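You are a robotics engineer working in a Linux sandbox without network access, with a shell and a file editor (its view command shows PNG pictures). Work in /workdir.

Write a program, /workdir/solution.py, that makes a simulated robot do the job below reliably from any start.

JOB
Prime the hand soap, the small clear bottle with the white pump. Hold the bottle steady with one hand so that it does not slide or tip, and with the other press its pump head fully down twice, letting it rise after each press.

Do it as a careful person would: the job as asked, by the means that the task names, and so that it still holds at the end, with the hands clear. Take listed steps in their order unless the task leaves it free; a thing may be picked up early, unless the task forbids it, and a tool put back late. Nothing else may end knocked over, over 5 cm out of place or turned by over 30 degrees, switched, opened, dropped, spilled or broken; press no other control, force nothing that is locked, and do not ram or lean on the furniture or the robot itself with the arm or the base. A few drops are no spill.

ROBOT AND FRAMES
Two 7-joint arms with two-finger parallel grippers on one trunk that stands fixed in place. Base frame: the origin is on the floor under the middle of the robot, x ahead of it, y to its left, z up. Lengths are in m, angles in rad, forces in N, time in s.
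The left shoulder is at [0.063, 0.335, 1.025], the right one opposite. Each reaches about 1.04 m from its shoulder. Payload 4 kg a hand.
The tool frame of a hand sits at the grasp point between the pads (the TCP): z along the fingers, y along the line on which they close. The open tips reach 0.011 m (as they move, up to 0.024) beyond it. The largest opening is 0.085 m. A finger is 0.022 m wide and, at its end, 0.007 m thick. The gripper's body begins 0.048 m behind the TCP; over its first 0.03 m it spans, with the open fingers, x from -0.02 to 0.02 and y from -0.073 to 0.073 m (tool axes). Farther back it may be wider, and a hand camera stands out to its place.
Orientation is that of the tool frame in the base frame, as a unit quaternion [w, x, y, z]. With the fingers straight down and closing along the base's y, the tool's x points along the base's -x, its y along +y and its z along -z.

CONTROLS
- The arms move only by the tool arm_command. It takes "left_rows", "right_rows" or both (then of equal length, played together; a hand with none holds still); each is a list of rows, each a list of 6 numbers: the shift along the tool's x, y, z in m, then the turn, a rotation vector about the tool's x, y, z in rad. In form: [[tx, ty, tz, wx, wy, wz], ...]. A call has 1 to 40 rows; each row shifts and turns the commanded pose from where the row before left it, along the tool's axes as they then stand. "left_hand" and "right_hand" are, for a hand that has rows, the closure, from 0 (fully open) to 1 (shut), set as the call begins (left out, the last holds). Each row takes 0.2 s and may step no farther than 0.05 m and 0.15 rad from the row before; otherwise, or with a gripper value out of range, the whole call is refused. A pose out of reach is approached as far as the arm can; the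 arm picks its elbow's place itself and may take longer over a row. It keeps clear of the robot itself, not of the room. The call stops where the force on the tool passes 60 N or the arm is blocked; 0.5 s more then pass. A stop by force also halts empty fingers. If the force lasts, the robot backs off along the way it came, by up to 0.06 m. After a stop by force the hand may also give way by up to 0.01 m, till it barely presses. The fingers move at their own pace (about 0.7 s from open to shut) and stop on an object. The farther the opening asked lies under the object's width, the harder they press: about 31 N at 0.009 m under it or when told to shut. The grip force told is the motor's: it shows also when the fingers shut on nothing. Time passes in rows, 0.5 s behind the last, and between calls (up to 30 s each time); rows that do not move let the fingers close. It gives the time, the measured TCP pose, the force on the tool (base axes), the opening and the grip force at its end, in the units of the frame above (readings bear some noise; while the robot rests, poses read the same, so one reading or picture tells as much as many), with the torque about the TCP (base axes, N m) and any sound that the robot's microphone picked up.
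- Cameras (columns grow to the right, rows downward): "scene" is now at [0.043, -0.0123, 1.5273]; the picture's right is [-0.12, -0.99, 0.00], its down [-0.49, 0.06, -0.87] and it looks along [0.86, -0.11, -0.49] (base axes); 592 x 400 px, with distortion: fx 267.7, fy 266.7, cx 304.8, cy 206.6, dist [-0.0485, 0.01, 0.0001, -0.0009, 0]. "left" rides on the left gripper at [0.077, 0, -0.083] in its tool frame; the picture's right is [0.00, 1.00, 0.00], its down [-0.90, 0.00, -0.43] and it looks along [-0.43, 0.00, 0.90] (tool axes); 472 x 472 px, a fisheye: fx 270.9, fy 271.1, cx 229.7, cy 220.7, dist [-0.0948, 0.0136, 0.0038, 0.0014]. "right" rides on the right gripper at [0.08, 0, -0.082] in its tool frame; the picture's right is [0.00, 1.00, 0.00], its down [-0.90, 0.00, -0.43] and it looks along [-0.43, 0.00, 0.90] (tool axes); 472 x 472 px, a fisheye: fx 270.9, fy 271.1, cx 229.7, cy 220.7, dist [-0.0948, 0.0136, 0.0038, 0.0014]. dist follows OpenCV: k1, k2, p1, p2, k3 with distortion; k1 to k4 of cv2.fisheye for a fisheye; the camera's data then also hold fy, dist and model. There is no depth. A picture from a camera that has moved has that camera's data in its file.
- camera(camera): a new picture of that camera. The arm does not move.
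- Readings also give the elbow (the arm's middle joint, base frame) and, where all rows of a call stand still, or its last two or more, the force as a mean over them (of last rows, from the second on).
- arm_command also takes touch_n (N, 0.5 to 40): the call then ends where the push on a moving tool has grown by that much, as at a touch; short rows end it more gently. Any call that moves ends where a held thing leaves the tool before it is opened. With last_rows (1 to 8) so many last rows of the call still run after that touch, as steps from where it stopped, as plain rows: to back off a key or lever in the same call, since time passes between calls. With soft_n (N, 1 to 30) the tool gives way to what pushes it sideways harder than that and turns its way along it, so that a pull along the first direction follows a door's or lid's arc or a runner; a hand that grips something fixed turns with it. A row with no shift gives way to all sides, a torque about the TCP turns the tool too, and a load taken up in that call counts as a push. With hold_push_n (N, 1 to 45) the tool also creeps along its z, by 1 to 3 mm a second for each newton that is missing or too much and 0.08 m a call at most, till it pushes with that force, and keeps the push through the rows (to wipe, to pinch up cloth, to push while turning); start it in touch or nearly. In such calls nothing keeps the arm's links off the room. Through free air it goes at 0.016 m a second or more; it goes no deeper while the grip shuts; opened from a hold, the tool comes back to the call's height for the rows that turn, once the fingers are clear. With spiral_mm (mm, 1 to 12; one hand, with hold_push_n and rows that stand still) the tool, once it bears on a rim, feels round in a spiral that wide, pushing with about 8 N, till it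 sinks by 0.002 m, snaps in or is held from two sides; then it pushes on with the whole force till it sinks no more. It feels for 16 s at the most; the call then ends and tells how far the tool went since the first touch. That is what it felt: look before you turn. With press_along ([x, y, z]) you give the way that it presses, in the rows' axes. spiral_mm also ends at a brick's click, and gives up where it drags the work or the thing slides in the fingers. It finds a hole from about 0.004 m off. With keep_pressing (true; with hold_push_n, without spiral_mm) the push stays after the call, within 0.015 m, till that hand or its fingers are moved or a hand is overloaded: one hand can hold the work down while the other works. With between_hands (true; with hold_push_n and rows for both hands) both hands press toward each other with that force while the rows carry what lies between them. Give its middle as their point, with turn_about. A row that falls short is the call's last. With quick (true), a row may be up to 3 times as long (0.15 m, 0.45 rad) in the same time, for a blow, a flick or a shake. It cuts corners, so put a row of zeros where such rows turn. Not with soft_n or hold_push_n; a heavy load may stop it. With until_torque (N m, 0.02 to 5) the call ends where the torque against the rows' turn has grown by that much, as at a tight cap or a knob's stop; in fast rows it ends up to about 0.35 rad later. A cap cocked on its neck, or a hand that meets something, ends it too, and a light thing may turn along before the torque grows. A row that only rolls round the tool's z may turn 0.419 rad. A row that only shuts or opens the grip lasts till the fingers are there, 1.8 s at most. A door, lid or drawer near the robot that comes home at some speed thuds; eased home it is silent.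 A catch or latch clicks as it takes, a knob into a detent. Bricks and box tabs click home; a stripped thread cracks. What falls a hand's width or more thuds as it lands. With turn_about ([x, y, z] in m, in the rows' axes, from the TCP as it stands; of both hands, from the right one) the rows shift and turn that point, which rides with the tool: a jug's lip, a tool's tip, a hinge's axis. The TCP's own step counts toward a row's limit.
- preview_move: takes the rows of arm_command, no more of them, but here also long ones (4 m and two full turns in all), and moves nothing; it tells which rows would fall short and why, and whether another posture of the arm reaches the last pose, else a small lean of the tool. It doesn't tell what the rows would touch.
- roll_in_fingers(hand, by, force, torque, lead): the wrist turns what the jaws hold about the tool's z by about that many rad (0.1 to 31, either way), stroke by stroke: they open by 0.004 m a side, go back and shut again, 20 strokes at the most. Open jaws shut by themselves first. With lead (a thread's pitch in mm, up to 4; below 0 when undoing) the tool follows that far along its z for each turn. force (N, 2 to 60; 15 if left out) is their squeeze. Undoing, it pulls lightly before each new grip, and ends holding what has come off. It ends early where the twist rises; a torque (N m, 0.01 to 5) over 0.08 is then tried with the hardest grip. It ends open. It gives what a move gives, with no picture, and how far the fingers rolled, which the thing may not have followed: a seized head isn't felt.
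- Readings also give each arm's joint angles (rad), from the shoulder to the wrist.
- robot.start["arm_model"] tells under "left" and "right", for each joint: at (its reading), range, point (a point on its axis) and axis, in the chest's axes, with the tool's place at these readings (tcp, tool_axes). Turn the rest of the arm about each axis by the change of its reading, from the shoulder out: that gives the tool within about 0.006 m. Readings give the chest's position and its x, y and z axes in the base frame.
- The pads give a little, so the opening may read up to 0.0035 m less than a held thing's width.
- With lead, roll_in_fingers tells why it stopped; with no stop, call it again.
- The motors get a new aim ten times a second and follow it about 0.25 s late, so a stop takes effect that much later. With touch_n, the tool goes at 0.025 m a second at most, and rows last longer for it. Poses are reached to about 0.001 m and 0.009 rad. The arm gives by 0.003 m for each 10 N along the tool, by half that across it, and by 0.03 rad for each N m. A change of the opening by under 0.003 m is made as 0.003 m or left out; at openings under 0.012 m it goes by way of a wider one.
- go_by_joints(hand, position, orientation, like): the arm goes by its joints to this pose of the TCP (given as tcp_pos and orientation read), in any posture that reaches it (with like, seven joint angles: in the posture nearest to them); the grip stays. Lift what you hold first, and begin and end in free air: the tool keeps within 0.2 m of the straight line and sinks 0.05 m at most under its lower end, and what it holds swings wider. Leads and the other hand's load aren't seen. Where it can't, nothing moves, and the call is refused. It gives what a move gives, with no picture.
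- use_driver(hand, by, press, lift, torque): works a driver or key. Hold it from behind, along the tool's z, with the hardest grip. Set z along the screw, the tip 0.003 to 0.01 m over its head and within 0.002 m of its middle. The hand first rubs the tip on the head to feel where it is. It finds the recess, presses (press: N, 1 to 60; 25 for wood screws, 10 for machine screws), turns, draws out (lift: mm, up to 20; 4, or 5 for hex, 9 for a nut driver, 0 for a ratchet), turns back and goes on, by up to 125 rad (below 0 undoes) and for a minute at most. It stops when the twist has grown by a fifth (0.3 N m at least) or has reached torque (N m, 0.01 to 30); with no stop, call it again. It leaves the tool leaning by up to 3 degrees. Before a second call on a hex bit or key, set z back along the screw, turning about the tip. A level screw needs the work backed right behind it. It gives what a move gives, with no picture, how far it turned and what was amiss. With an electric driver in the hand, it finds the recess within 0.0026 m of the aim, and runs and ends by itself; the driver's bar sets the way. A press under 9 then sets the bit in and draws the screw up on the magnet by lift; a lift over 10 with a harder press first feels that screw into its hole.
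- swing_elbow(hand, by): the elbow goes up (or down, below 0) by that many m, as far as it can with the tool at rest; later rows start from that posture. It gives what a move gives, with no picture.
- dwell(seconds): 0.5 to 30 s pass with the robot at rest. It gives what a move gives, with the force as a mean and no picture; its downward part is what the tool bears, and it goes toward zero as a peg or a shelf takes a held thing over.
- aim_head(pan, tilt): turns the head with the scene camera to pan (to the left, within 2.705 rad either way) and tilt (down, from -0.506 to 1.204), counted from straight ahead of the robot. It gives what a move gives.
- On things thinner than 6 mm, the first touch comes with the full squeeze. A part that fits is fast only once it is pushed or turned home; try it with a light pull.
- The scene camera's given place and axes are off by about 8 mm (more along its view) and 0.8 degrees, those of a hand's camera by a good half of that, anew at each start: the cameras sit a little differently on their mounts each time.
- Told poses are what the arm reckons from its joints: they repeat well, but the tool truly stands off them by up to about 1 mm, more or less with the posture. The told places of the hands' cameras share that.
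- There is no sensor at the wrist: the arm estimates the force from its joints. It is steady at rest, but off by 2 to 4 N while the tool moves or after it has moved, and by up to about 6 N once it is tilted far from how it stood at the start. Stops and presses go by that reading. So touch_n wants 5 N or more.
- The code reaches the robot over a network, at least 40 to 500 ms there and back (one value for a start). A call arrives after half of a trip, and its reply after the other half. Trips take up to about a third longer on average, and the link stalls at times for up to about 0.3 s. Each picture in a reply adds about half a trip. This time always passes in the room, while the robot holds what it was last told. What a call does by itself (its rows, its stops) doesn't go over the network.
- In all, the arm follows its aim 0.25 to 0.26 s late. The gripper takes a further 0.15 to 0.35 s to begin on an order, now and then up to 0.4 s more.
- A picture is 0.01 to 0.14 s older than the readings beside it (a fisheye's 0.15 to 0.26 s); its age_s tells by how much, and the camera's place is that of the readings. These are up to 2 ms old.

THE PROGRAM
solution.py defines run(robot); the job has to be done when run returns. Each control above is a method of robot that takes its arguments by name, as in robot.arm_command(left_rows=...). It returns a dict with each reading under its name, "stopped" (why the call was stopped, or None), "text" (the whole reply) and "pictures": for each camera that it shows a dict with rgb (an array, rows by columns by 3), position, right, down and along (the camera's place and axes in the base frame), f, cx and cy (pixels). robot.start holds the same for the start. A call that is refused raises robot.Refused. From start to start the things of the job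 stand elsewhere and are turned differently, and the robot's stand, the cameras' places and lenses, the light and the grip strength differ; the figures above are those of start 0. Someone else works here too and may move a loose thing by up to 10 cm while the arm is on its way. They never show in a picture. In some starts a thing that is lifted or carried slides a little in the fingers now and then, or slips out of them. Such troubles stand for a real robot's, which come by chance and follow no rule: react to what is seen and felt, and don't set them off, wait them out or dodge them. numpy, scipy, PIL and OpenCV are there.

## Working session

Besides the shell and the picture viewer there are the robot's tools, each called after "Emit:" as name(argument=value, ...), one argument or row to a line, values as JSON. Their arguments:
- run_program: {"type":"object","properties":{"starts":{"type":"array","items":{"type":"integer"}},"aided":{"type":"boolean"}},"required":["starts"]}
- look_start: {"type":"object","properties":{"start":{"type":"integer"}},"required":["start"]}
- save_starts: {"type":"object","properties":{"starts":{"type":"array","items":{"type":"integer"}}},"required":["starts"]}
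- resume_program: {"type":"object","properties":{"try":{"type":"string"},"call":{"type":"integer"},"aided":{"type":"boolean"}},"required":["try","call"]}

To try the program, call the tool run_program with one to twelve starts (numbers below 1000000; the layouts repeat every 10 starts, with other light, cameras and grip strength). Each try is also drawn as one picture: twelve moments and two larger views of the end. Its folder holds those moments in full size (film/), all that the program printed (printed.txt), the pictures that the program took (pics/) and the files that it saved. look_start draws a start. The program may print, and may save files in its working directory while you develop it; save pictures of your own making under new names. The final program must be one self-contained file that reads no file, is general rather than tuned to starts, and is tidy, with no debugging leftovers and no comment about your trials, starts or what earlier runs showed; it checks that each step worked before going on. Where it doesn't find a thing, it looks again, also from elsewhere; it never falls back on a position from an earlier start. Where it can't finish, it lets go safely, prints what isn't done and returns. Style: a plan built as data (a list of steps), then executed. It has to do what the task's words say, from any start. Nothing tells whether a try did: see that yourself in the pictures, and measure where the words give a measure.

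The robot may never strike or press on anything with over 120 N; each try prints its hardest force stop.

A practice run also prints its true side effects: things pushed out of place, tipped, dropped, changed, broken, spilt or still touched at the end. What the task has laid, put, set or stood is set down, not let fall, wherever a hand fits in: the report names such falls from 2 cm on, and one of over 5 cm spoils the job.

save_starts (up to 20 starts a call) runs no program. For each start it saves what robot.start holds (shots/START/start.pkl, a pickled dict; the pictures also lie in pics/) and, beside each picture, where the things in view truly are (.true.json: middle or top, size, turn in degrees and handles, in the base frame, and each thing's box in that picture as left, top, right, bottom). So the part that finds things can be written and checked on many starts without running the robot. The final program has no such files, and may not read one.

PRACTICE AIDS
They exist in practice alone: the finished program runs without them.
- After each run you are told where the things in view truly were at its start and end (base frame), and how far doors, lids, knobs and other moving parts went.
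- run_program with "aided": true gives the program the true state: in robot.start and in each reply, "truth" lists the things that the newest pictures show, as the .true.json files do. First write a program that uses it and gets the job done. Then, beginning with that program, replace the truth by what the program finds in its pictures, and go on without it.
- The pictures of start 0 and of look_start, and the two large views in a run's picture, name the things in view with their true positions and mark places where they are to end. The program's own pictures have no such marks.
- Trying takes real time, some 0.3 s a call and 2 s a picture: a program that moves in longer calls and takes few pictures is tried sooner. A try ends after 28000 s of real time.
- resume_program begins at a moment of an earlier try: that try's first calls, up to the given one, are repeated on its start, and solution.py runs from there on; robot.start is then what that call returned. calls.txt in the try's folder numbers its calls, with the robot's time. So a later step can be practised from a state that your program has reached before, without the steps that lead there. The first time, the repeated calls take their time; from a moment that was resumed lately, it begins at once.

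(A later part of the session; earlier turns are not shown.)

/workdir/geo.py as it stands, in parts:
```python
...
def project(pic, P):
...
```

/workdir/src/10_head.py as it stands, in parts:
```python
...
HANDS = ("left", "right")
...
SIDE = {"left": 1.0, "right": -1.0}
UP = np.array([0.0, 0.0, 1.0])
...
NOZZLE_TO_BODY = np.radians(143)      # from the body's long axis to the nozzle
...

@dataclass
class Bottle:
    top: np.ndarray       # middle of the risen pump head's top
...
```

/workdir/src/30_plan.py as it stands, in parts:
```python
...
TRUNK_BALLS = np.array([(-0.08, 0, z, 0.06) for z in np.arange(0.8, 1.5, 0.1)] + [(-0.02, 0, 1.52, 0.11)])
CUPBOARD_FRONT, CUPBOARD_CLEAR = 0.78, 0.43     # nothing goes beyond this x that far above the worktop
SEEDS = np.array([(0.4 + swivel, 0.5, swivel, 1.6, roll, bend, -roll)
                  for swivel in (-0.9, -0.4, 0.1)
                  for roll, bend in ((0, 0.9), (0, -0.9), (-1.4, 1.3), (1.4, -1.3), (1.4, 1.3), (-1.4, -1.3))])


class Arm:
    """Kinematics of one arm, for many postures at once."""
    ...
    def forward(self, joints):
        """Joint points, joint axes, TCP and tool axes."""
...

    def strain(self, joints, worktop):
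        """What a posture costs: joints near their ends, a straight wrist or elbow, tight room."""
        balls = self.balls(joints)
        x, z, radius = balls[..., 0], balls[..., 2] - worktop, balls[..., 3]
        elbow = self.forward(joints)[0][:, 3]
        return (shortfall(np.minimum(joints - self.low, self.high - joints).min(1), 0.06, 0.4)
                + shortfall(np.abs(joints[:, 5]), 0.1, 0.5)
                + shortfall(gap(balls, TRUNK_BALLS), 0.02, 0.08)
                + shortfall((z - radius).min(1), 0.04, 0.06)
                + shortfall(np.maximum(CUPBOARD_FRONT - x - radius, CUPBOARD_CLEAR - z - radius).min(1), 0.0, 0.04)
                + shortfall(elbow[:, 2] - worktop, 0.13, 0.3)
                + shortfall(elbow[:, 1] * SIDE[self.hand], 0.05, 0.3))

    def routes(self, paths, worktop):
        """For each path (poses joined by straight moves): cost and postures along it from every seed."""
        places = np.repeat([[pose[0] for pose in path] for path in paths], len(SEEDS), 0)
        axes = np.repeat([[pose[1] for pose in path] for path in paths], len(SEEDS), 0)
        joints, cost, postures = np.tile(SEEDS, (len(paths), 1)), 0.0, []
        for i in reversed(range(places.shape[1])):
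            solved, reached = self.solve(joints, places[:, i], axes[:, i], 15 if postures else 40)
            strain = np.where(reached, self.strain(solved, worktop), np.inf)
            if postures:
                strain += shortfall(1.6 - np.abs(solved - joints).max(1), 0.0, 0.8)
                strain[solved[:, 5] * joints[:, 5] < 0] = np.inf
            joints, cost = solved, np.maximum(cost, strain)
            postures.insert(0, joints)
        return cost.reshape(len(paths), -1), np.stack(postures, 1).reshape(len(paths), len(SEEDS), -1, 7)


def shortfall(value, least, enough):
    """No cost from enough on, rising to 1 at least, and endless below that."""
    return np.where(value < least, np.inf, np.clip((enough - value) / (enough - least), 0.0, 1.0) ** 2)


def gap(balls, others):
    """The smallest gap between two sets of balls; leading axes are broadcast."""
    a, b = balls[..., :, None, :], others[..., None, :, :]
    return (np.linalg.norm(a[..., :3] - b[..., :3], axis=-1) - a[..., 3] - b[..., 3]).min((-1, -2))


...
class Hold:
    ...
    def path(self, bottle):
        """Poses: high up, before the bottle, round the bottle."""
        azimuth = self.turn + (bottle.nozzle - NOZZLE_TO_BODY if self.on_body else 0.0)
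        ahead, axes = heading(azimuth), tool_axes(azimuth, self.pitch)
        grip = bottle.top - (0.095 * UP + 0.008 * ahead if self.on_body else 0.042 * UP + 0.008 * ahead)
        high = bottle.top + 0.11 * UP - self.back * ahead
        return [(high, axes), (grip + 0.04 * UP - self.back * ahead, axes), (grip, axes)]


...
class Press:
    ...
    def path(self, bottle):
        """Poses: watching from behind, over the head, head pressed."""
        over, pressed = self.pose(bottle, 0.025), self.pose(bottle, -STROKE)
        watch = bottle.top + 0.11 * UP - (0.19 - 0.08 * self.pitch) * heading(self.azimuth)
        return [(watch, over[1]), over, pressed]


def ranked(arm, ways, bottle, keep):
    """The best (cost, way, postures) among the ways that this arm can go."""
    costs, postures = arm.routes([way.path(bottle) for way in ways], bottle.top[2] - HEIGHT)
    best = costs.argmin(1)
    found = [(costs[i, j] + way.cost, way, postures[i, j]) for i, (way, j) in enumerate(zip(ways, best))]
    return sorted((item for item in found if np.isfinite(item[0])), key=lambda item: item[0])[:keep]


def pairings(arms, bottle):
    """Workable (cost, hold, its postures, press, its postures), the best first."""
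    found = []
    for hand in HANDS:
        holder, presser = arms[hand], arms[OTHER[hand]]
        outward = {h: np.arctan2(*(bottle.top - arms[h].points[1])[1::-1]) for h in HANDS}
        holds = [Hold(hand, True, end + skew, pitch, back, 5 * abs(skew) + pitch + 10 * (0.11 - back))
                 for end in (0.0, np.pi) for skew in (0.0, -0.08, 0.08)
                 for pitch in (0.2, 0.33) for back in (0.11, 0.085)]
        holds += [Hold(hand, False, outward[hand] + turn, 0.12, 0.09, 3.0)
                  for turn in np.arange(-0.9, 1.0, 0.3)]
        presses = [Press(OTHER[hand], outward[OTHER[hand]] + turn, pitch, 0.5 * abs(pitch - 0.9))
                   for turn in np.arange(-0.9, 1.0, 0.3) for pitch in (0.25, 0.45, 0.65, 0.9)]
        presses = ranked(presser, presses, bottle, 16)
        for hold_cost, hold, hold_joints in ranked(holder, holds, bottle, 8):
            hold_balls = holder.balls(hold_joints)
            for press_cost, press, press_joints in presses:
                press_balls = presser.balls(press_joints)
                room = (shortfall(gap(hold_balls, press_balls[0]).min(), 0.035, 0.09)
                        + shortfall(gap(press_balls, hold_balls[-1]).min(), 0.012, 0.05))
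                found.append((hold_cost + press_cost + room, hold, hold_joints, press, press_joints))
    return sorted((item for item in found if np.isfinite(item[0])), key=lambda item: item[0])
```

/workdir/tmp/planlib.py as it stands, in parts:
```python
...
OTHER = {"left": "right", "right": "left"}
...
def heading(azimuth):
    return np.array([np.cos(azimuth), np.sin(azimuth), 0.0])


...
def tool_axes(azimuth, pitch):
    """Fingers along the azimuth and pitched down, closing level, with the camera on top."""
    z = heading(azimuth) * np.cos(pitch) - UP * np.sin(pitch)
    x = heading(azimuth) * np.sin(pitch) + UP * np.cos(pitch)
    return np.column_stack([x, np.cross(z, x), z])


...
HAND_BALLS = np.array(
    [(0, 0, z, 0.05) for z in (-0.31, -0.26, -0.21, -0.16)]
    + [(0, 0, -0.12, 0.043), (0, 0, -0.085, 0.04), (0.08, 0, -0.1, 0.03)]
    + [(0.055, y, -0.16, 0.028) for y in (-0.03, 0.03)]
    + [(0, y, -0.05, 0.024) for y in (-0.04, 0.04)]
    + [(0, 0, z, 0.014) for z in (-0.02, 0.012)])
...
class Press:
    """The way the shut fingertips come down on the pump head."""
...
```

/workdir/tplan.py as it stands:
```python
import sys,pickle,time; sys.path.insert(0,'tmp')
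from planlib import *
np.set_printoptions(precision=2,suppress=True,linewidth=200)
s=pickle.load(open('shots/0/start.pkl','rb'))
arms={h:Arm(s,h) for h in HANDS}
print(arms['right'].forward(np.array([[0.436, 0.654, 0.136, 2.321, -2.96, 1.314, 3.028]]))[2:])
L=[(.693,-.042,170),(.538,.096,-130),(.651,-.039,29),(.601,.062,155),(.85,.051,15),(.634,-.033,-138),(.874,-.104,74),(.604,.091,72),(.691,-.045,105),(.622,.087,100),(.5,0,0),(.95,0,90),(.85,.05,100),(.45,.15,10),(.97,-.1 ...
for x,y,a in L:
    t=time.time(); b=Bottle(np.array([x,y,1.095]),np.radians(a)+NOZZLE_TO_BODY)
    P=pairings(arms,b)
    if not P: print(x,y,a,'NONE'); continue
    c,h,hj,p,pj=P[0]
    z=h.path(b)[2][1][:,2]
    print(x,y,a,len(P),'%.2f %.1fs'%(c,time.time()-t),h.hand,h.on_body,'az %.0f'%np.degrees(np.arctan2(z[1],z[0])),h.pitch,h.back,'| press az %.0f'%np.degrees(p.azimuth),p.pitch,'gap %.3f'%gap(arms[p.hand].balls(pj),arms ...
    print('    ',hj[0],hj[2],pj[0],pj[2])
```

```bash
cd /workdir; grep -v "^\[('hand" runs/003_start7/printed.txt | head -62 | cut -c1-220
```

```text
jump left None [0.442, -0.482, 0.312, 1.953, -0.286, 0.756, 0.527] [ 0.4383 -0.4821  0.3059  1.9537 -0.2806  0.7535  0.5166]
jump right None [0.433, -0.482, 0.305, 1.955, -0.288, 0.752, 0.529] [ 0.438  -0.4823  0.3054  1.9538 -0.2807  0.7533  0.5163]
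Hold(hand='right', on_body=True, turn=0.0, pitch=0.2, back=0.11, cost=0.2) Press(hand='left', azimuth=np.float64(-1.0228923188598038), pitch=0.9, cost=0.0) [[-0.5628  0.5136 -0.9329  1.7132  1.8524 -0.7519 -1.1588]
 [-0.5212  0.8367 -0.8829  1.9297  1.5735 -0.6428 -0.4924]
 [-0.2343  0.9786 -0.8366  1.7722  1.3203 -0.5422 -0.2787]] [[-0.9303  0.4237 -1.3531  1.357  -0.0181  1.1574  0.7374]
 [-0.4971  0.5395 -1.1348  1.3377  0.1556  0.9614  0.5463]
 [-0.5074  0.5618 -1.1243  1.4304  0.1686  0.8617  0.5552]]
jump right None [-0.536, 0.492, -0.881, 1.71, 1.833, -0.782, -1.161] [-0.5628  0.5136 -0.9329  1.7132  1.8524 -0.7519 -1.1588]
jump left None [-0.923, 0.41, -1.328, 1.356, -0.04, 1.159, 0.75] [-0.9303  0.4237 -1.3531  1.357  -0.0181  1.1574  0.7374]
move right None [ 0.0002  0.001  -0.0004] [-0.515, 0.836, -0.874, 1.929, 1.569, -0.651, -0.489] [1.1, 3.7, -1.5]
move right None [-0.0005 -0.0009 -0.0001] [-0.243, 0.984, -0.846, 1.773, 1.325, -0.538, -0.276] [1.0, 3.5, -1.4]
0.35 0.0553 0.1 [1.02, 3.52, -1.37] [([0.604, 0.091, 0.99], 72.0)]
0.42 0.0493 0.1 [1.02, 3.5, -1.36] [([0.604, 0.091, 0.99], 72.0)]
0.46 0.0465 0.0 [1.03, 3.51, -1.35] [([0.604, 0.091, 0.99], 72.0)]
0.5 0.0455 18.0 [0.96, 3.44, -1.3] [([0.604, 0.091, 0.99], 72.0)]
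0.6 0.0455 37.8 [0.97, 3.42, -1.34] [([0.604, 0.091, 0.99], 72.0)]
move left None [-0.0003 -0.0004 -0.    ] [-0.485, 0.524, -1.1, 1.34, 0.12, 0.956, 0.571] [0.2, 3.3, 1.1]
move left None [ 0.0003 -0.0003  0.0006] [-0.49, 0.534, -1.094, 1.393, 0.126, 0.901, 0.579] [0.7, 3.0, 1.7]
0 [ 0.3593 -0.4598  4.4682] [0.72, 3.03, 0.95] [1.2, 4.2, -1.8] 0.0455 -0.0 None
1 [ 0.1593 -0.3598  3.3682] [0.34, 3.56, 1.33] [1.0, 4.2, -1.9] 0.0455 -0.0 None
2 [ 0.1593 -0.4598  2.3682] [-0.18, 3.44, 0.88] [1.3, 4.3, -1.8] 0.0455 -0.0 None
3 [ 0.4593 -0.2598  1.2682] [0.02, 3.46, 0.87] [1.0, 4.2, -1.9] 0.0455 -0.0 None
4 [ 0.2593 -0.0598  0.3682] [0.35, 3.13, 1.24] [1.2, 4.3, -1.9] 0.0455 -0.0 None
5 [ 0.1593 -0.3598 -0.4318] [0.58, 3.17, 2.12] [1.1, 4.4, -1.9] 0.0455 -0.0 None
6 [ 0.1587 -0.3505 -0.6338] [0.58, 3.21, 4.05] [1.2, 4.3, -1.9] 0.0455 -0.0 None
7 [ 0.2026 -0.5732 -1.2233] [0.67, 3.14, 4.9] [1.3, 4.3, -1.9] 0.0455 0.0006 None
8 [ 0.2026 -0.5732 -1.6233] [0.53, 3.19, 5.25] [1.3, 4.3, -1.8] 0.0455 0.001 None
9 [ 0.1026 -0.4732 -2.7233] [-0.15, 2.98, 5.36] [1.5, 4.3, -1.8] 0.0455 0.0018 None
10 [ 0.1026 -0.4732 -3.2233] [-0.15, 3.39, 5.83] [1.6, 4.2, -1.8] 0.0455 0.0023 None
11 [ 0.4026 -0.3732 -3.3233] [-0.25, 3.47, 6.23] [1.7, 4.2, -1.9] 0.0455 0.0028 None
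12 [ 0.2302 -0.4605 -4.4011] [0.0, 3.43, 6.83] [1.7, 4.2, -1.8] 0.0455 0.0035 None
13 [ 0.2471 -0.405  -4.9106] [0.31, 3.34, 7.12] [1.8, 4.2, -1.8] 0.0455 0.004 None
14 [ 0.4471 -0.205  -5.9106] [0.75, 3.64, 7.98] [1.8, 4.1, -1.8] 0.0455 0.005 None
15 [ 0.2471 -0.305  -6.5106] [0.56, 3.82, 8.54] [1.9, 4.1, -1.9] 0.0455 0.0056 None
16 [ 0.2471 -0.405  -6.9106] [0.5, 3.93, 8.88] [1.9, 4.0, -1.9] 0.0455 0.006 None
17 [ 0.4009 -0.5389 -8.0961] [0.17, 3.86, 9.71] [2.0, 3.9, -1.9] 0.0455 0.0068 None
18 [ 0.4001 -0.6298 -8.3982] [-0.02, 4.02, 10.2] [2.3, 3.9, -1.9] 0.0455 0.0074 None
19 [ 0.4001 -0.6298 -8.6982] [-0.16, 4.11, 10.55] [2.3, 3.8, -1.9] 0.0455 0.0077 None
20 [ 0.2001 -0.7298 -9.5982] [-0.54, 4.43, 11.27] [2.5, 3.6, -1.9] 0.0455 0.0086 None
21 [  0.2001  -0.7298 -10.0982] [-0.46, 4.39, 11.77] [2.6, 3.6, -1.9] 0.0455 0.0091 None
22 [  0.3001  -0.7298 -10.5982] [-0.6, 4.48, 12.17] [2.7, 3.6, -1.9] 0.0455 0.0096 None
23 [  0.5715  -0.5173 -11.391 ] [-0.32, 3.99, 12.66] [2.9, 3.5, -1.9] 0.0455 0.0103 None
24 [  0.5715  -0.6173 -11.591 ] [-0.41, 4.39, 13.5] [3.0, 3.3, -1.9] 0.0455 0.0105 None
25 [  0.6885  -0.6839 -11.5744] [-0.85, 4.66, 15.32] [3.4, 3.2, -1.9] 0.0455 0.0105 None
26 [  0.7253  -0.6513 -11.5762] [-0.98, 4.96, 16.78] [2.7, 2.0, -1.9] 0.0455 0.0105 None
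27 [  0.869   -0.6738 -11.5651] [-1.34, 5.17, 18.28] [2.9, 2.0, -1.9] 0.0455 0.0105 None
28 [  0.969   -0.7738 -11.6651] [-1.64, 5.38, 19.74] [3.0, 2.1, -1.9] 0.0455 0.0105 None
29 [  1.2128  -0.7962 -11.654 ] [-1.97, 5.65, 21.21] [3.2, 2.1, -1.9] 0.0455 0.0105 None
t: 88.7
left_tcp_pos: [0.6015, 0.0957, 1.1089]
left_orientation: [0.159, 0.821, -0.462, 0.295]
left_contact_force: [-1.9, 5.6, 21.2]
left_mean force: [-1.97, 5.65, 21.21]
left_moment: [-0.44, 0.12, -0.12]
left_gripper_width: 0.0
left_gripper_force: 28.5
left_joint angles: [-0.503, 0.543, -1.091, 1.452, 0.127, 0.827, 0.592]
left_elbow: [0.242, 0.4402, 1.388]
right_tcp_pos: [0.6014, 0.0821, 1.0001]
right_orientation: [-0.374, 0.626, 0.454, 0.512]
right_contact_force: [3.2, 2.1, -1.9]
right_mean force: [3.22, 2.09, -1.89]
```

```bash
cd /workdir; python3 -c "
import pickle,cv2,numpy as np
sh=pickle.load(open('runs/003_start7/shots.pkl','rb'))
ims=[cv2.resize(s[1]['rgb'][:,:,::-1],(360,360),interpolation=cv2.INTER_AREA) for s in sh]
print([s[0] for s in sh])
ims=ims[:20]; ims+= [ims[0]*0]*(20-len(ims))
cv2.imwrite('tmp/a.png',np.vstack([np.hstack(ims[i:i+5]) for i in (0,5,10,15)]))
"
```

```text
['left', 'right', 'scene', 'right', 'left', 'right', 'left', 'right', 'left', 'right', 'left', 'right', 'left', 'scene', 'right', 'left', 'scene', 'right', 'left', 'right', 'left']
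```

View /workdir/tmp/a.png

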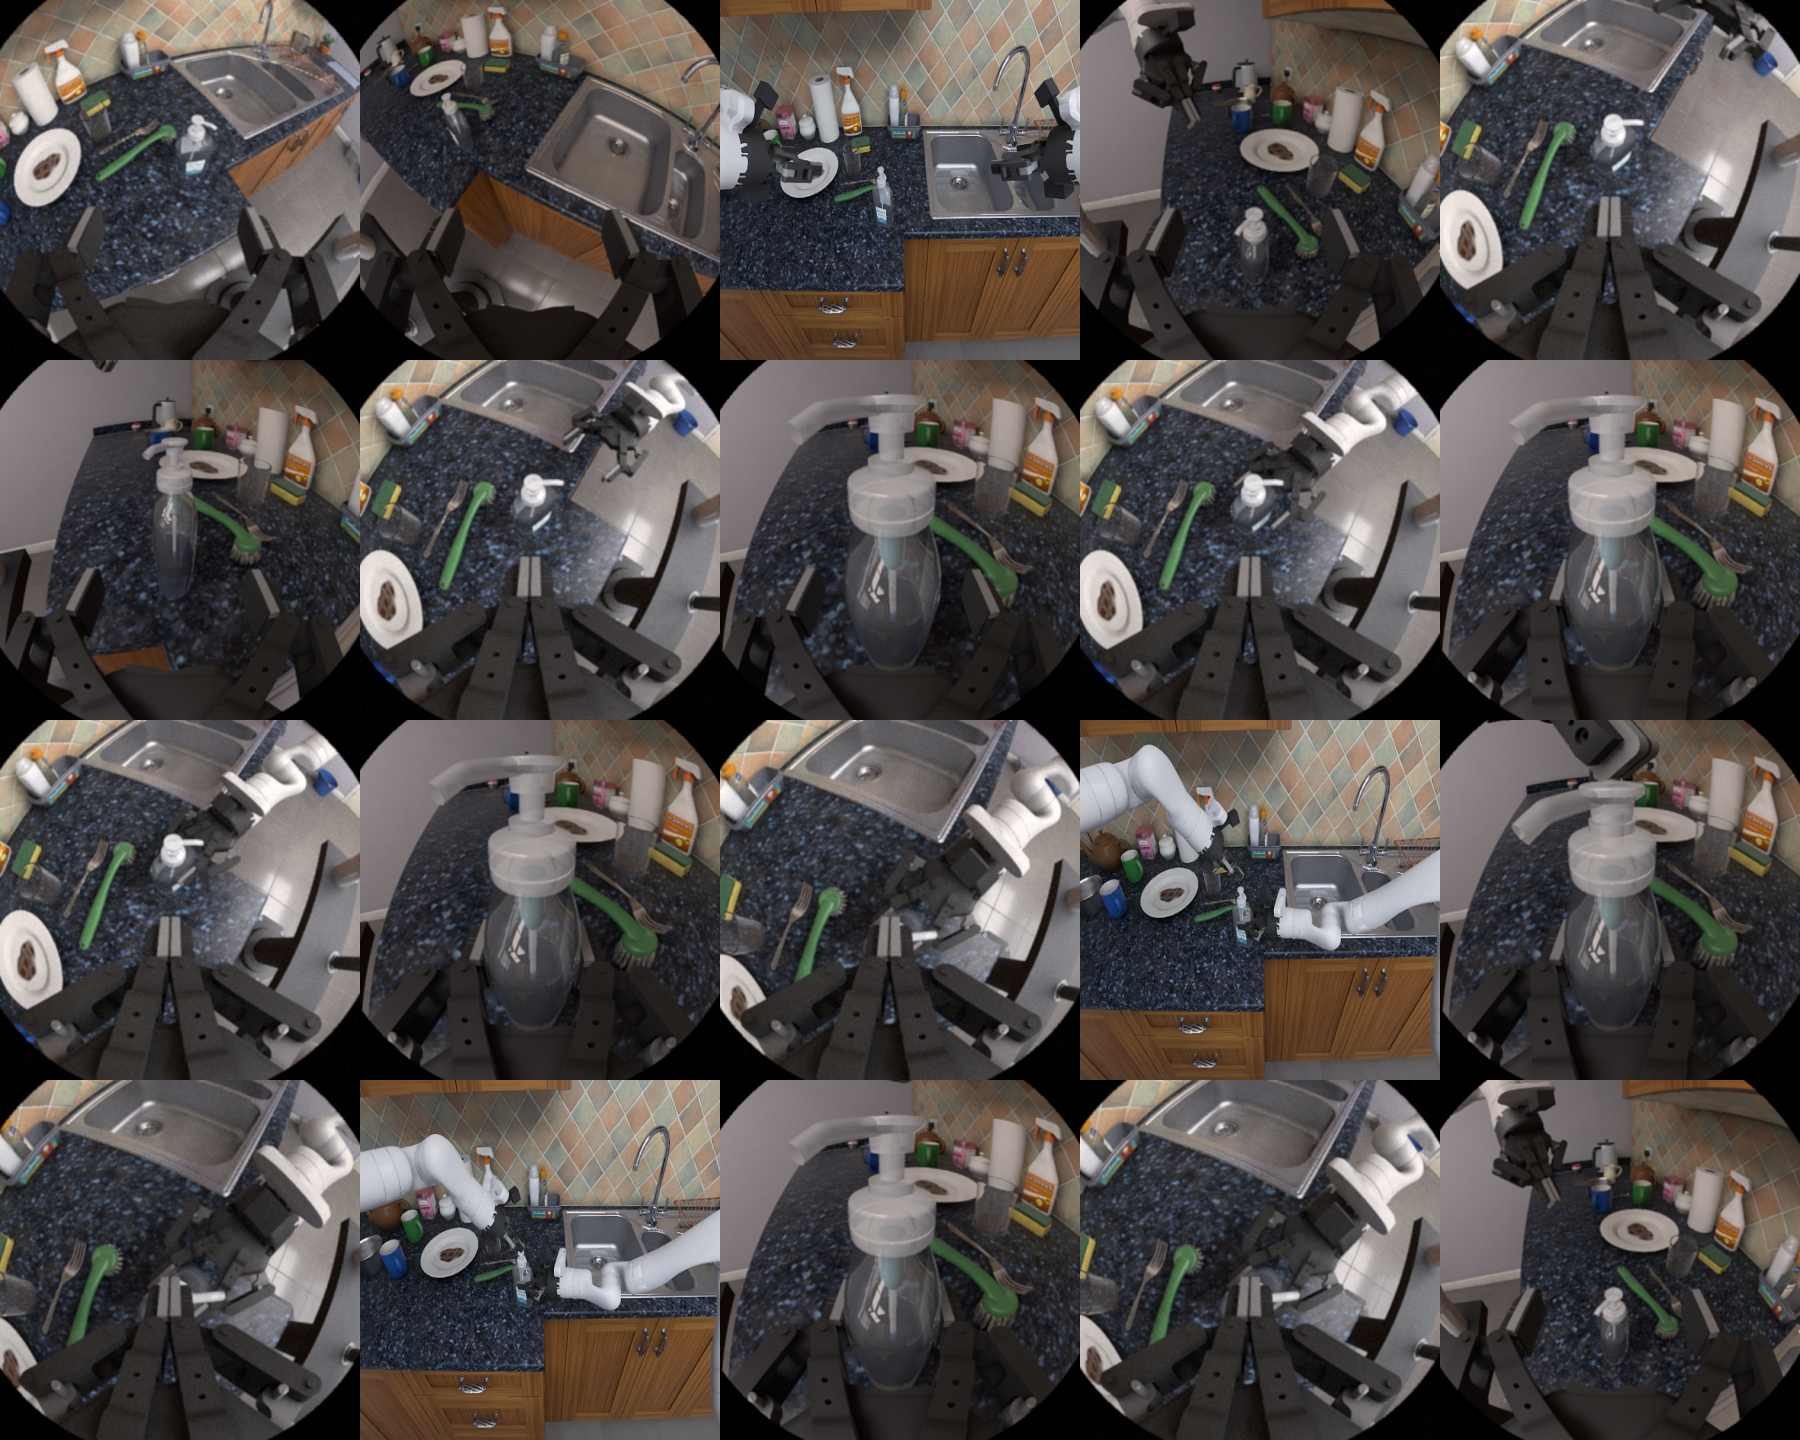

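```bash
cd /workdir; python3 - <<'EOF'
import re
s=open('src/30_plan.py').read()
s=s.replace('''CUPBOARD_FRONT, CUPBOARD_CLEAR = 0.78, 0.43     # nothing goes beyond this x that far above the worktop
SEEDS = np.array([(0.4 + swivel, 0.5, swivel, 1.6, roll, bend, -roll)
                  for swivel in (-0.9, -0.4, 0.1)
                  for roll, bend in ((0, 0.9), (0, -0.9), (-1.4, 1.3), (1.4, -1.3), (1.4, 1.3), (-1.4, -1.3))])
''','''# Boxes (low corner, high corner) that the arms keep out of; heights count from the worktop.
KEEP_OUT = np.array([
    [(0.30, -2.0, -1.0), (2.0, 2.0, 0.04)],     # the worktop and what lies flat on it
    [(0.76, 0.18, -1.0), (2.0, 2.0, 0.12)],     # crockery
    [(0.93, -2.0, -1.0), (2.0, -0.28, 0.4)],    # the tap
    [(0.78, -2.0, 0.43), (2.0, 2.0, 2.0)]])     # wall cupboards
SEEDS = np.array([(0.4 + swivel, 0.5, swivel, 1.6, roll, bend, -roll)
                  for swivel in (-1.0, -0.4, 0.2)
                  for roll, bend in ((0, 0.9), (0, -0.9), (-1.4, 1.3), (1.4, -1.3), (1.4, 1.3), (-1.4, -1.3))])
''')
a=s.index('    def strain'); b=s.index('    def routes')
s=s[:a]+'''    def strain(self, joints, worktop):
        """What a posture costs: joints near their ends, a straight wrist or elbow, tight room."""
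        balls = self.balls(joints)
        elbow = self.forward(joints)[0][:, 3]
        return (shortfall(np.minimum(joints - self.low, self.high - joints).min(1), 0.06, 0.35)
                + shortfall(np.abs(joints[:, 5]), 0.1, 0.5)
                + shortfall(joints[:, 3], 0.2, 1.1)
                + shortfall(gap(balls, TRUNK_BALLS), 0.02, 0.08)
                + shortfall(room_gap(balls, worktop), 0.0, 0.02)
                + shortfall(elbow[:, 2] - worktop, 0.13, 0.3)
                + shortfall(elbow[:, 1] * SIDE[self.hand], 0.05, 0.3))

'''+s[b:]
s=s.replace('''@dataclass
class Hold:''','''def room_gap(balls, worktop):
    centres = balls[..., None, :3] - worktop * UP
    outside = np.maximum(0.0, np.maximum(KEEP_OUT[:, 0] - centres, centres - KEEP_OUT[:, 1]))
    return (np.linalg.norm(outside, axis=-1) - balls[..., 3:]).min((-1, -2))


@dataclass
class Hold:''')
s=s.replace('''        grip = bottle.top - (0.095 * UP + 0.008 * ahead if self.on_body else 0.042 * UP + 0.008 * ahead)
        high = bottle.top + 0.11 * UP - self.back * ahead
''','''        grip = bottle.top - (0.095 if self.on_body else 0.042) * UP - 0.008 * ahead
        high = bottle.top + 0.11 * UP - (0.06 + self.back / 2) * ahead
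''')
s=s.replace('''5 * abs(skew) + pitch + 10 * (0.11 - back))
                 for end in (0.0, np.pi) for skew in (0.0, -0.08, 0.08)
                 for pitch in (0.2, 0.33) for back in (0.11, 0.085)]''','''8 * abs(skew) + 2 * pitch + 8 * (0.11 - back))
                 for end in (0.0, np.pi) for skew in (0.0, -0.08, 0.08)
                 for pitch in (0.2, 0.33) for back in (0.11, 0.08, 0.05)]''')
s=s.replace("0.12, 0.09, 3.0)","0.12, 0.08, 4.0)")
s=s.replace("0.5 * abs(pitch - 0.9))","0.5 * (0.9 - pitch) + 0.3 * abs(turn))")
s=s.replace("0.012, 0.05))","0.012, 0.04))")
s=s.replace("ranked(presser, presses, bottle, 16)","ranked(presser, presses, bottle, 20)")
open('src/30_plan.py','w').write(s)
EOF
cat src/10_head.py src/30_plan.py > tmp/planlib.py; python3 tplan.py
cat > tgrid.py <<'EOF'
import os; os.environ['OMP_NUM_THREADS']='1'; os.environ['OPENBLAS_NUM_THREADS']='1'
import sys,pickle,time; sys.path.insert(0,'tmp')
from planlib import *
from multiprocessing import Pool
s=pickle.load(open('shots/0/start.pkl','rb'))
arms={h:Arm(s,h) for h in HANDS}
def f(a):
    x,y,yaw=a; b=Bottle(np.array([x,y,1.095]),np.radians(yaw)+NOZZLE_TO_BODY); P=pairings(arms,b)
    if not P: return ' --- '
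    c,h=P[0][:2]; return (h.hand[0].upper() if h.on_body else 'c')+'%.1f '%c
if __name__=='__main__':
  with Pool(2) as p:
    for x in (0.46,0.55,0.63,0.72,0.8,0.88,0.96):
        for y in (-0.12,0.0,0.12):
            print(x,y,'\t',''.join(p.map(f,[(x,y,a) for a in range(-75,91,15)])),flush=True)
EOF
time python3 tgrid.py
```

```text
(array([[ 0.62, -0.08,  1.02]]), array([[[ 0.09,  0.48,  0.87],
        [ 0.05, -0.88,  0.47],
        [ 0.99, -0.  , -0.1 ]]]))
0.693 -0.042 170 24 1.14 2.3s left True az -10 0.2 0.11 | press az 76 0.65 gap 0.025
     [ 0.1   0.53 -1.22  1.85 -1.12 -1.27  1.19] [ 0.23  1.   -0.9   1.81 -0.63 -1.36  0.91] [ 0.04  0.61  0.43  0.93 -1.17  1.67  1.55] [ 0.26  0.69  0.4   1.08 -1.19  1.37  1.62]
0.538 0.096 -130 129 1.33 2.4s right True az 50 0.2 0.05 | press az -61 0.9 gap 0.043
     [-0.77  0.43 -1.65  2.14 -0.26 -0.37  0.66] [-0.11  0.99 -1.08  2.21 -0.02 -0.99  0.86] [-1.25  0.4  -1.66  1.5  -0.05  1.16  0.77] [-0.71  0.48 -1.31  1.62  0.12  0.82  0.58]
0.651 -0.039 29 62 1.36 2.3s right True az 29 0.2 0.05 | press az -67 0.9 gap 0.031
     [-0.85  0.34 -1.51  2.12 -0.46 -0.47  0.73] [-0.26  0.97 -1.02  2.17 -0.15 -1.09  0.84] [-0.06  0.43 -0.42  1.05 -0.35  1.26  0.91] [ 0.16  0.61 -0.37  1.05 -0.27  1.01  0.83]
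0.601 0.062 155 69 2.12 2.4s left True az -25 0.33 0.05 | press az 88 0.65 gap 0.034
     [-1.55  0.21 -2.17  2.13  2.1   0.28 -2.01] [-0.26  0.82 -1.1   2.29  2.71  1.1  -2.28] [-0.02  0.53 -0.07  1.02  2.26 -1.52 -1.63] [ 0.19  0.62 -0.1   1.19  2.24 -1.18 -1.57]
0.85 0.051 15 9 2.20 2.4s right True az 15 0.2 0.11 | press az -71 0.25 gap 0.028
     [ 0.03  0.67 -1.    1.52  2.16  0.83 -1.8 ] [ 0.14  1.14 -0.87  1.34  2.63  0.87 -2.05] [-0.15  0.98  0.43  0.55  1.46 -1.64 -1.64] [ 0.07  1.11  0.42  0.59  1.43 -1.39 -1.52]
0.634 -0.033 -138 147 1.14 2.3s right True az 42 0.2 0.08 | press az -67 0.9 gap 0.042
     [-1.12  0.4  -1.54  2.11  0.72 -0.31 -0.23] [-0.3   0.84 -0.8   2.15  0.32 -0.86  0.44] [-0.1   0.39 -0.44  1.11 -0.36  1.25  0.94] [ 0.14  0.57 -0.4   1.13 -0.27  0.98  0.84]
0.874 -0.104 74 42 2.76 2.2s right True az 69 0.2 0.11 | press az -28 0.45 gap 0.040
     [-0.19  1.11  0.44  0.29  1.38 -1.56 -1.77] [ 0.    1.29  0.41  0.56  1.33 -1.39 -1.36] [-0.14  0.77 -1.31  1.31 -1.57 -0.72  2.18] [ 0.13  1.1  -1.19  0.88 -1.48 -0.65  2.36]
0.604 0.091 72 277 0.49 2.2s right True az 72 0.2 0.11 | press az -24 0.9 gap 0.032
     [-0.46  0.44 -0.73  1.72  1.76 -0.87 -1.12] [-0.14  0.9  -0.66  1.78  1.3  -0.68 -0.35] [-0.58 -0.09 -0.87  1.61 -0.17  0.92  0.17] [-0.17  0.3  -0.76  1.6   0.42  0.68 -0.32]
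0.691 -0.045 105 176 0.44 2.2s left True az -75 0.2 0.11 | press az 25 0.9 gap 0.034
     [-0.45  0.69 -0.74  1.34  2.09 -0.99 -1.36] [-0.27  1.07 -0.78  1.42  1.93 -0.66 -0.87] [-0.17  0.23 -0.77  1.37  0.28  0.94 -0.18] [ 0.06  0.53 -0.63  1.26  0.5   0.8  -0.32]
0.622 0.087 100 311 0.40 2.2s left True az -80 0.2 0.11 | press az 37 0.9 gap 0.046
     [-0.76  0.69 -0.79  1.36  2.2  -1.31 -1.33] [-0.57  1.01 -0.78  1.6   2.12 -0.89 -0.87] [-0.22  0.6  -1.61  1.34  1.    1.23 -0.63] [ 0.04  0.82 -1.38  1.22  1.2   1.12 -0.66]
0.5 0 0 66 1.60 2.1s right True az 0 0.2 0.08 | press az -89 0.9 gap 0.026
     [ 0.77  0.26 -0.83  1.97  1.55  1.58 -2.15] [ 0.77  0.75 -0.6   2.15  1.94  1.63 -2.7 ] [-0.66  0.65 -1.49  1.19  0.14  1.41  0.91] [-0.41  0.7  -1.36  1.39  0.23  1.06  0.79]
0.95 0 90 2 5.84 2.1s right False az 55 0.12 0.08 | press az -38 0.25 gap 0.019
     [ 0.04  0.95  0.14  0.7   1.55 -1.01 -1.55] [ 0.12  1.28  0.12  0.47  1.47 -0.88 -1.45] [ 0.05  0.56 -0.05  1.34  1.55 -0.54 -1.36] [ 0.21  0.97  0.02  0.87  1.58 -0.45 -1.47]
0.85 0.05 100 23 4.73 2.1s right False az 60 0.12 0.08 | press az -20 0.45 gap 0.020
     [-0.01  0.76 -0.11  1.1   1.59 -0.95 -1.31] [ 0.11  1.05 -0.14  1.    1.43 -0.85 -1.04] [-0.49  0.58 -1.35  1.59  1.54  0.61 -1.14] [-0.18  0.92 -1.14  1.3   1.81  0.6  -1.17]
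0.45 0.15 10 67 2.12 2.2s right True az 10 0.2 0.08 | press az -77 0.9 gap 0.025
     [ 1.05  0.44 -0.76  1.74 -1.49 -1.63  1.07] [ 0.99  0.83 -0.58  1.89 -1.18 -1.58  0.61] [-1.38  0.58 -1.79  1.47  0.01  1.41  1.01] [-1.08  0.55 -1.61  1.73  0.03  0.99  0.93]
0.97 -0.15 0 NONE
0.46 -0.12 	 R0.4 R1.0 L2.0 L1.7 L1.8 L2.4 c4.4 c4.4 L2.1 L0.4 L0.4 L0.4 
0.46 0.0 	 R0.4 R0.5 R2.2 c4.4 L2.3 R1.9 R2.3 c4.4 L2.2 L0.5 L0.4 L0.4 
0.46 0.12 	 R0.4 R0.5 R2.1 c4.4 c4.4 R2.4 R1.8 R1.7 R2.0 L1.0 L0.4 L0.4 
0.55 -0.12 	 L0.5 L0.8 L1.2 L1.1 L1.3 L2.1 L4.1 c4.4 R2.1 R0.4 R0.4 L0.4 
0.55 0.0 	 L0.4 L0.8 L2.0 L2.2 L1.6 R1.4 R1.6 R2.2 R2.0 R0.8 R0.4 L0.4 
0.55 0.12 	 L0.4 L0.4 L2.1 c4.4 R4.1 R2.1 R1.3 R1.1 R1.2 R0.8 R0.5 L0.4 
0.63 -0.12 	 L0.5 L0.6 L0.7 L0.7 L1.1 R1.7 R2.1 R1.9 R0.8 R0.5 R0.4 L0.4 
0.63 0.0 	 L0.4 L0.5 L1.0 L1.4 L1.2 R1.4 R1.2 R1.4 R1.0 R0.5 R0.4 L0.4 
0.63 0.12 	 L0.4 L0.5 L0.9 L1.9 L2.1 L1.7 R1.1 R0.7 R0.7 R0.6 R0.5 R0.4 
0.72 -0.12 	 L0.5 L0.6 L0.8 L0.8 L1.3 R1.3 R1.5 R1.0 R0.6 R0.6 R0.5 L1.1 
0.72 0.0 	 L0.4 L0.5 L0.7 L0.9 L1.0 R1.6 R1.0 R0.9 R0.7 R0.5 R0.4 R0.8 
0.72 0.12 	 c4.5 L0.8 L0.6 L1.0 L1.5 L1.3 R1.3 R0.8 R0.8 R0.6 R0.5 R0.7 
0.8 -0.12 	 L1.3 L0.7 L0.9 L1.0 L1.4  --- R1.4 R0.9 R0.8 R0.7 R0.9 c4.6 
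0.8 0.0 	 c4.7 L1.3 L0.8 L1.0 L1.2 R2.0 R1.2 R1.0 R0.8 R0.6 R0.7 c4.7 
0.8 0.12 	 c4.6 c4.6 c4.6 c4.6 c4.6  --- R1.4 R1.0 R0.9 R0.7 R0.8 c4.6 
0.88 -0.12 	 c5.0 L1.5 L1.0 L1.6 L2.8  --- R2.2 R1.6 R1.0 R1.4 c5.0 c5.0 
0.88 0.0 	 c4.9 c4.9 L1.7 L1.4 L2.4  --- R2.4 R1.4 R1.0 R1.2 R2.4 c4.9 
0.88 0.12 	 c5.0 c5.0 c5.0 c5.0 c5.0 c5.0 R3.0 R1.6 R1.0 R1.3 c5.0 c5.0 
0.96 -0.12 	 c6.7 c6.7 L2.7 L3.5  --- c6.7 c6.7 R3.8 R3.0 R3.8 c6.7 c6.7 
0.96 0.0 	 c6.5 c6.5 c6.5 c6.5  ---  ---  ---  --- R2.1 R3.3 c6.5 c6.5 
0.96 0.12 	 c6.7 c6.7 c6.7 c6.7 c6.7 c6.7  --- R3.5 R2.7 c6.7 c6.7 c6.7 
real	4m32.807s
user	8m52.818s
sys	0m6.128s
```

```bash
cd /workdir; cat > tdbg.py <<'EOF'
import sys,pickle,time; sys.path.insert(0,'tmp')
from planlib import *
np.set_printoptions(precision=3,suppress=True,linewidth=200)
s=pickle.load(open('shots/0/start.pkl','rb'))
arms={h:Arm(s,h) for h in HANDS}
for x,y in ((.8,-.12),(.88,0),(.69,-.04)):
  b=Bottle(np.array([x,y,1.095]),NOZZLE_TO_BODY)
  for H in ('left',):
    P=OTHER[H]; out=np.arctan2(*(b.top-arms[P].points[1])[1::-1])
    hs=ranked(arms[H],[Hold(H,True,0,p,.11,0) for p in (.2,)],b,9)
    ps=ranked(arms[P],[Press(P,out+t,p,0) for t in np.arange(0,1.3,.2) for p in (.1,.25,.45,.65,.9)],b,99)
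    for c,h,hj in hs:
        hb=arms[H].balls(hj)
        for pc,p,pj in sorted(ps,key=lambda a:(a[1].pitch,a[1].azimuth)):
            pb=arms[P].balls(pj)
            a,bb=pb[2][:,None],hb[2][None]; d=np.linalg.norm(a[...,:3]-bb[...,:3],axis=-1)-a[...,3]-bb[...,3]
            if p.azimuth>0.6: print(x,y,H,'%.2f %.2f az %.0f pitch %.2f'%(c,pc,np.degrees(p.azimuth),p.pitch),gap(hb,pb[0]),gap(pb,hb[-1]),np.array(np.unravel_index(d.argmin(),d.shape))-10)
EOF
python3 tdbg.py
```

```text
0.8 -0.12 left 0.34 0.00 az 39 pitch 0.10 [0.037 0.082 0.101] [ 0.101 -0.01  -0.036] [9 6]
0.8 -0.12 left 0.34 0.00 az 51 pitch 0.10 [0.067 0.117 0.12 ] [ 0.12  -0.002 -0.02 ] [9 6]
0.8 -0.12 left 0.34 0.00 az 62 pitch 0.10 [0.099 0.153 0.14 ] [ 0.14   0.01  -0.004] [9 6]
0.8 -0.12 left 0.34 0.17 az 74 pitch 0.10 [0.131 0.188 0.155] [0.155 0.023 0.012] [9 6]
0.8 -0.12 left 0.34 0.00 az 39 pitch 0.25 [0.026 0.079 0.097] [ 0.097 -0.001 -0.031] [9 6]
0.8 -0.12 left 0.34 0.00 az 51 pitch 0.25 [0.056 0.113 0.116] [ 0.116  0.006 -0.018] [9 6]
0.8 -0.12 left 0.34 0.00 az 62 pitch 0.25 [0.089 0.147 0.131] [ 0.131  0.016 -0.004] [9 6]
0.8 -0.12 left 0.34 0.29 az 74 pitch 0.25 [0.123 0.182 0.145] [0.145 0.027 0.011] [9 6]
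0.8 -0.12 left 0.34 0.00 az 39 pitch 0.45 [0.01  0.077 0.094] [ 0.094  0.013 -0.02 ] [9 6]
0.8 -0.12 left 0.34 0.00 az 51 pitch 0.45 [0.041 0.108 0.106] [ 0.106  0.017 -0.012] [9 6]
0.8 -0.12 left 0.34 0.02 az 62 pitch 0.45 [0.075 0.14  0.12 ] [ 0.12   0.024 -0.001] [9 6]
0.8 -0.12 left 0.34 1.21 az 74 pitch 0.45 [0.108 0.172 0.134] [0.134 0.033 0.012] [9 6]
0.8 -0.12 left 0.34 0.00 az 39 pitch 0.65 [-0.002  0.078  0.085] [ 0.085  0.025 -0.007] [9 6]
0.8 -0.12 left 0.34 0.02 az 51 pitch 0.65 [0.03  0.105 0.097] [ 0.097  0.027 -0.004] [9 6]
0.8 -0.12 left 0.34 0.18 az 62 pitch 0.65 [0.062 0.134 0.11 ] [0.11  0.032 0.003] [9 6]
0.8 -0.12 left 0.34 0.57 az 39 pitch 0.90 [-0.004  0.083  0.076] [0.076 0.04  0.009] [9 6]
0.8 -0.12 left 0.34 0.92 az 51 pitch 0.90 [0.021 0.104 0.087] [0.087 0.04  0.009] [9 6]
0.88 0 left 0.04 0.00 az 45 pitch 0.10 [0.052 0.1   0.111] [ 0.111 -0.006 -0.028] [9 6]
0.88 0 left 0.04 0.03 az 57 pitch 0.10 [0.084 0.136 0.132] [ 0.132  0.004 -0.012] [9 6]
0.88 0 left 0.04 0.41 az 68 pitch 0.10 [0.117 0.172 0.148] [0.148 0.017 0.005] [9 6]
0.88 0 left 0.04 0.00 az 45 pitch 0.25 [0.041 0.096 0.107] [ 0.107  0.002 -0.025] [9 6]
0.88 0 left 0.04 0.09 az 57 pitch 0.25 [0.073 0.131 0.124] [ 0.124  0.011 -0.011] [9 6]
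0.88 0 left 0.04 1.03 az 68 pitch 0.25 [0.107 0.165 0.139] [0.139 0.022 0.004] [9 6]
0.88 0 left 0.04 0.08 az 45 pitch 0.45 [0.026 0.093 0.1  ] [ 0.1    0.014 -0.017] [9 6]
0.69 -0.04 left 0.18 0.10 az 37 pitch 0.10 [0.03  0.074 0.097] [ 0.097 -0.012 -0.039] [9 6]
0.69 -0.04 left 0.18 0.00 az 48 pitch 0.10 [0.06  0.109 0.116] [ 0.116 -0.004 -0.024] [9 6]
0.69 -0.04 left 0.18 0.00 az 60 pitch 0.10 [0.092 0.145 0.137] [ 0.137  0.007 -0.007] [9 6]
0.69 -0.04 left 0.18 0.00 az 71 pitch 0.10 [0.125 0.181 0.151] [0.151 0.02  0.009] [9 6]
0.69 -0.04 left 0.18 0.00 az 82 pitch 0.10 [0.154 0.209 0.166] [0.166 0.034 0.024] [9 6]
0.69 -0.04 left 0.18 0.85 az 94 pitch 0.10 [0.177 0.231 0.18 ] [0.18  0.047 0.039] [9 6]
0.69 -0.04 left 0.18 0.00 az 37 pitch 0.25 [0.02  0.072 0.094] [ 0.094 -0.001 -0.033] [9 6]
0.69 -0.04 left 0.18 0.00 az 48 pitch 0.25 [0.049 0.105 0.111] [ 0.111  0.004 -0.022] [9 6]
0.69 -0.04 left 0.18 0.00 az 60 pitch 0.25 [0.081 0.14  0.128] [ 0.128  0.013 -0.007] [9 6]
0.69 -0.04 left 0.18 0.00 az 71 pitch 0.25 [0.115 0.174 0.142] [0.142 0.025 0.008] [9 6]
0.69 -0.04 left 0.18 0.01 az 82 pitch 0.25 [0.147 0.203 0.157] [0.157 0.037 0.023] [9 6]
0.69 -0.04 left 0.18 0.04 az 37 pitch 0.45 [0.004 0.071 0.091] [ 0.091  0.012 -0.02 ] [9 6]
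0.69 -0.04 left 0.18 0.00 az 48 pitch 0.45 [0.034 0.101 0.103] [ 0.103  0.015 -0.014] [9 6]
0.69 -0.04 left 0.18 0.00 az 60 pitch 0.45 [0.067 0.133 0.117] [ 0.117  0.022 -0.004] [9 6]
0.69 -0.04 left 0.18 0.00 az 71 pitch 0.45 [0.101 0.165 0.131] [0.131 0.031 0.009] [9 6]
0.69 -0.04 left 0.18 0.07 az 82 pitch 0.45 [0.133 0.194 0.145] [0.145 0.041 0.022] [9 6]
0.69 -0.04 left 0.18 0.00 az 37 pitch 0.65 [-0.008  0.072  0.082] [ 0.082  0.025 -0.007] [9 6]
0.69 -0.04 left 0.18 0.00 az 48 pitch 0.65 [0.022 0.098 0.094] [ 0.094  0.026 -0.005] [9 6]
0.69 -0.04 left 0.18 0.00 az 60 pitch 0.65 [0.055 0.127 0.107] [0.107 0.03  0.002] [9 6]
0.69 -0.04 left 0.18 0.00 az 71 pitch 0.65 [0.087 0.157 0.12 ] [0.12  0.037 0.011] [9 6]
0.69 -0.04 left 0.18 0.20 az 82 pitch 0.65 [0.119 0.186 0.133] [0.133 0.045 0.021] [9 6]
0.69 -0.04 left 0.18 0.00 az 37 pitch 0.90 [-0.009  0.079  0.074] [0.074 0.04  0.01 ] [9 6]
0.69 -0.04 left 0.18 0.00 az 48 pitch 0.90 [0.015 0.099 0.084] [0.084 0.039 0.009] [9 6]
0.69 -0.04 left 0.18 0.02 az 60 pitch 0.90 [0.044 0.122 0.096] [0.096 0.041 0.01 ] [9 6]
0.69 -0.04 left 0.18 0.12 az 71 pitch 0.90 [0.073 0.147 0.109] [0.109 0.044 0.015] [9 6]
0.69 -0.04 left 0.18 0.90 az 82 pitch 0.90 [0.101 0.173 0.121] [0.121 0.049 0.022] [9 6]
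```

```bash
cd /workdir; cat > tdbg.py <<'EOF'
import sys,pickle,time; sys.path.insert(0,'tmp')
from planlib import *
from geo import *
sh=pickle.load(open('runs/003_start7/shots.pkl','rb'))
b=Bottle(np.array([.604,.091,1.095]),np.radians(72)+NOZZLE_TO_BODY)
hp=Hold('right',True,0,.2,.11,0).path(b)[2]
pp=Press('left',-1.0229,.9,0)
out=[]
for i,pose,c in ((12,hp,None),(10,hp,None),(13,hp,None),(3,(b.top+0.11*UP-(0.19-0.072)*heading(-1.0229),tool_axes(-1.0229,.9)),None)):
    p=sh[i][1]; S=4; im=cv2.resize((255*(p['rgb'][:,:,::-1]/255.)**0.55).astype(np.uint8),None,fx=S,fy=S,interpolation=cv2.INTER_CUBIC)
    for x,y,z,r in HAND_BALLS:
        c=pose[0]+pose[1]@[x,y,z]; d=c-p['position']; d/=np.linalg.norm(d); e=np.cross(d,UP); e/=np.linalg.norm(e); f=np.cross(d,e)
        t=np.linspace(0,6.29,40)[:,None]; uv=(project(p,c+r*(np.cos(t)*e+np.sin(t)*f))+.5)*S
        cv2.polylines(im,[uv.astype(np.int32)],True,(0,255,255),1)
    m=((project(p,pose[0]+pose[1]@[0.03,0,-0.07])+.5)*S).astype(int)
    im=cv2.copyMakeBorder(im,400,400,400,400,0); out.append(im[m[1]+30:m[1]+770,m[0]+30:m[0]+770])
cv2.imwrite('tmp/a.png',np.vstack([np.hstack(out[:2]),np.hstack(out[2:])]))
EOF
python3 tdbg.py
```

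```text
(no output)
```

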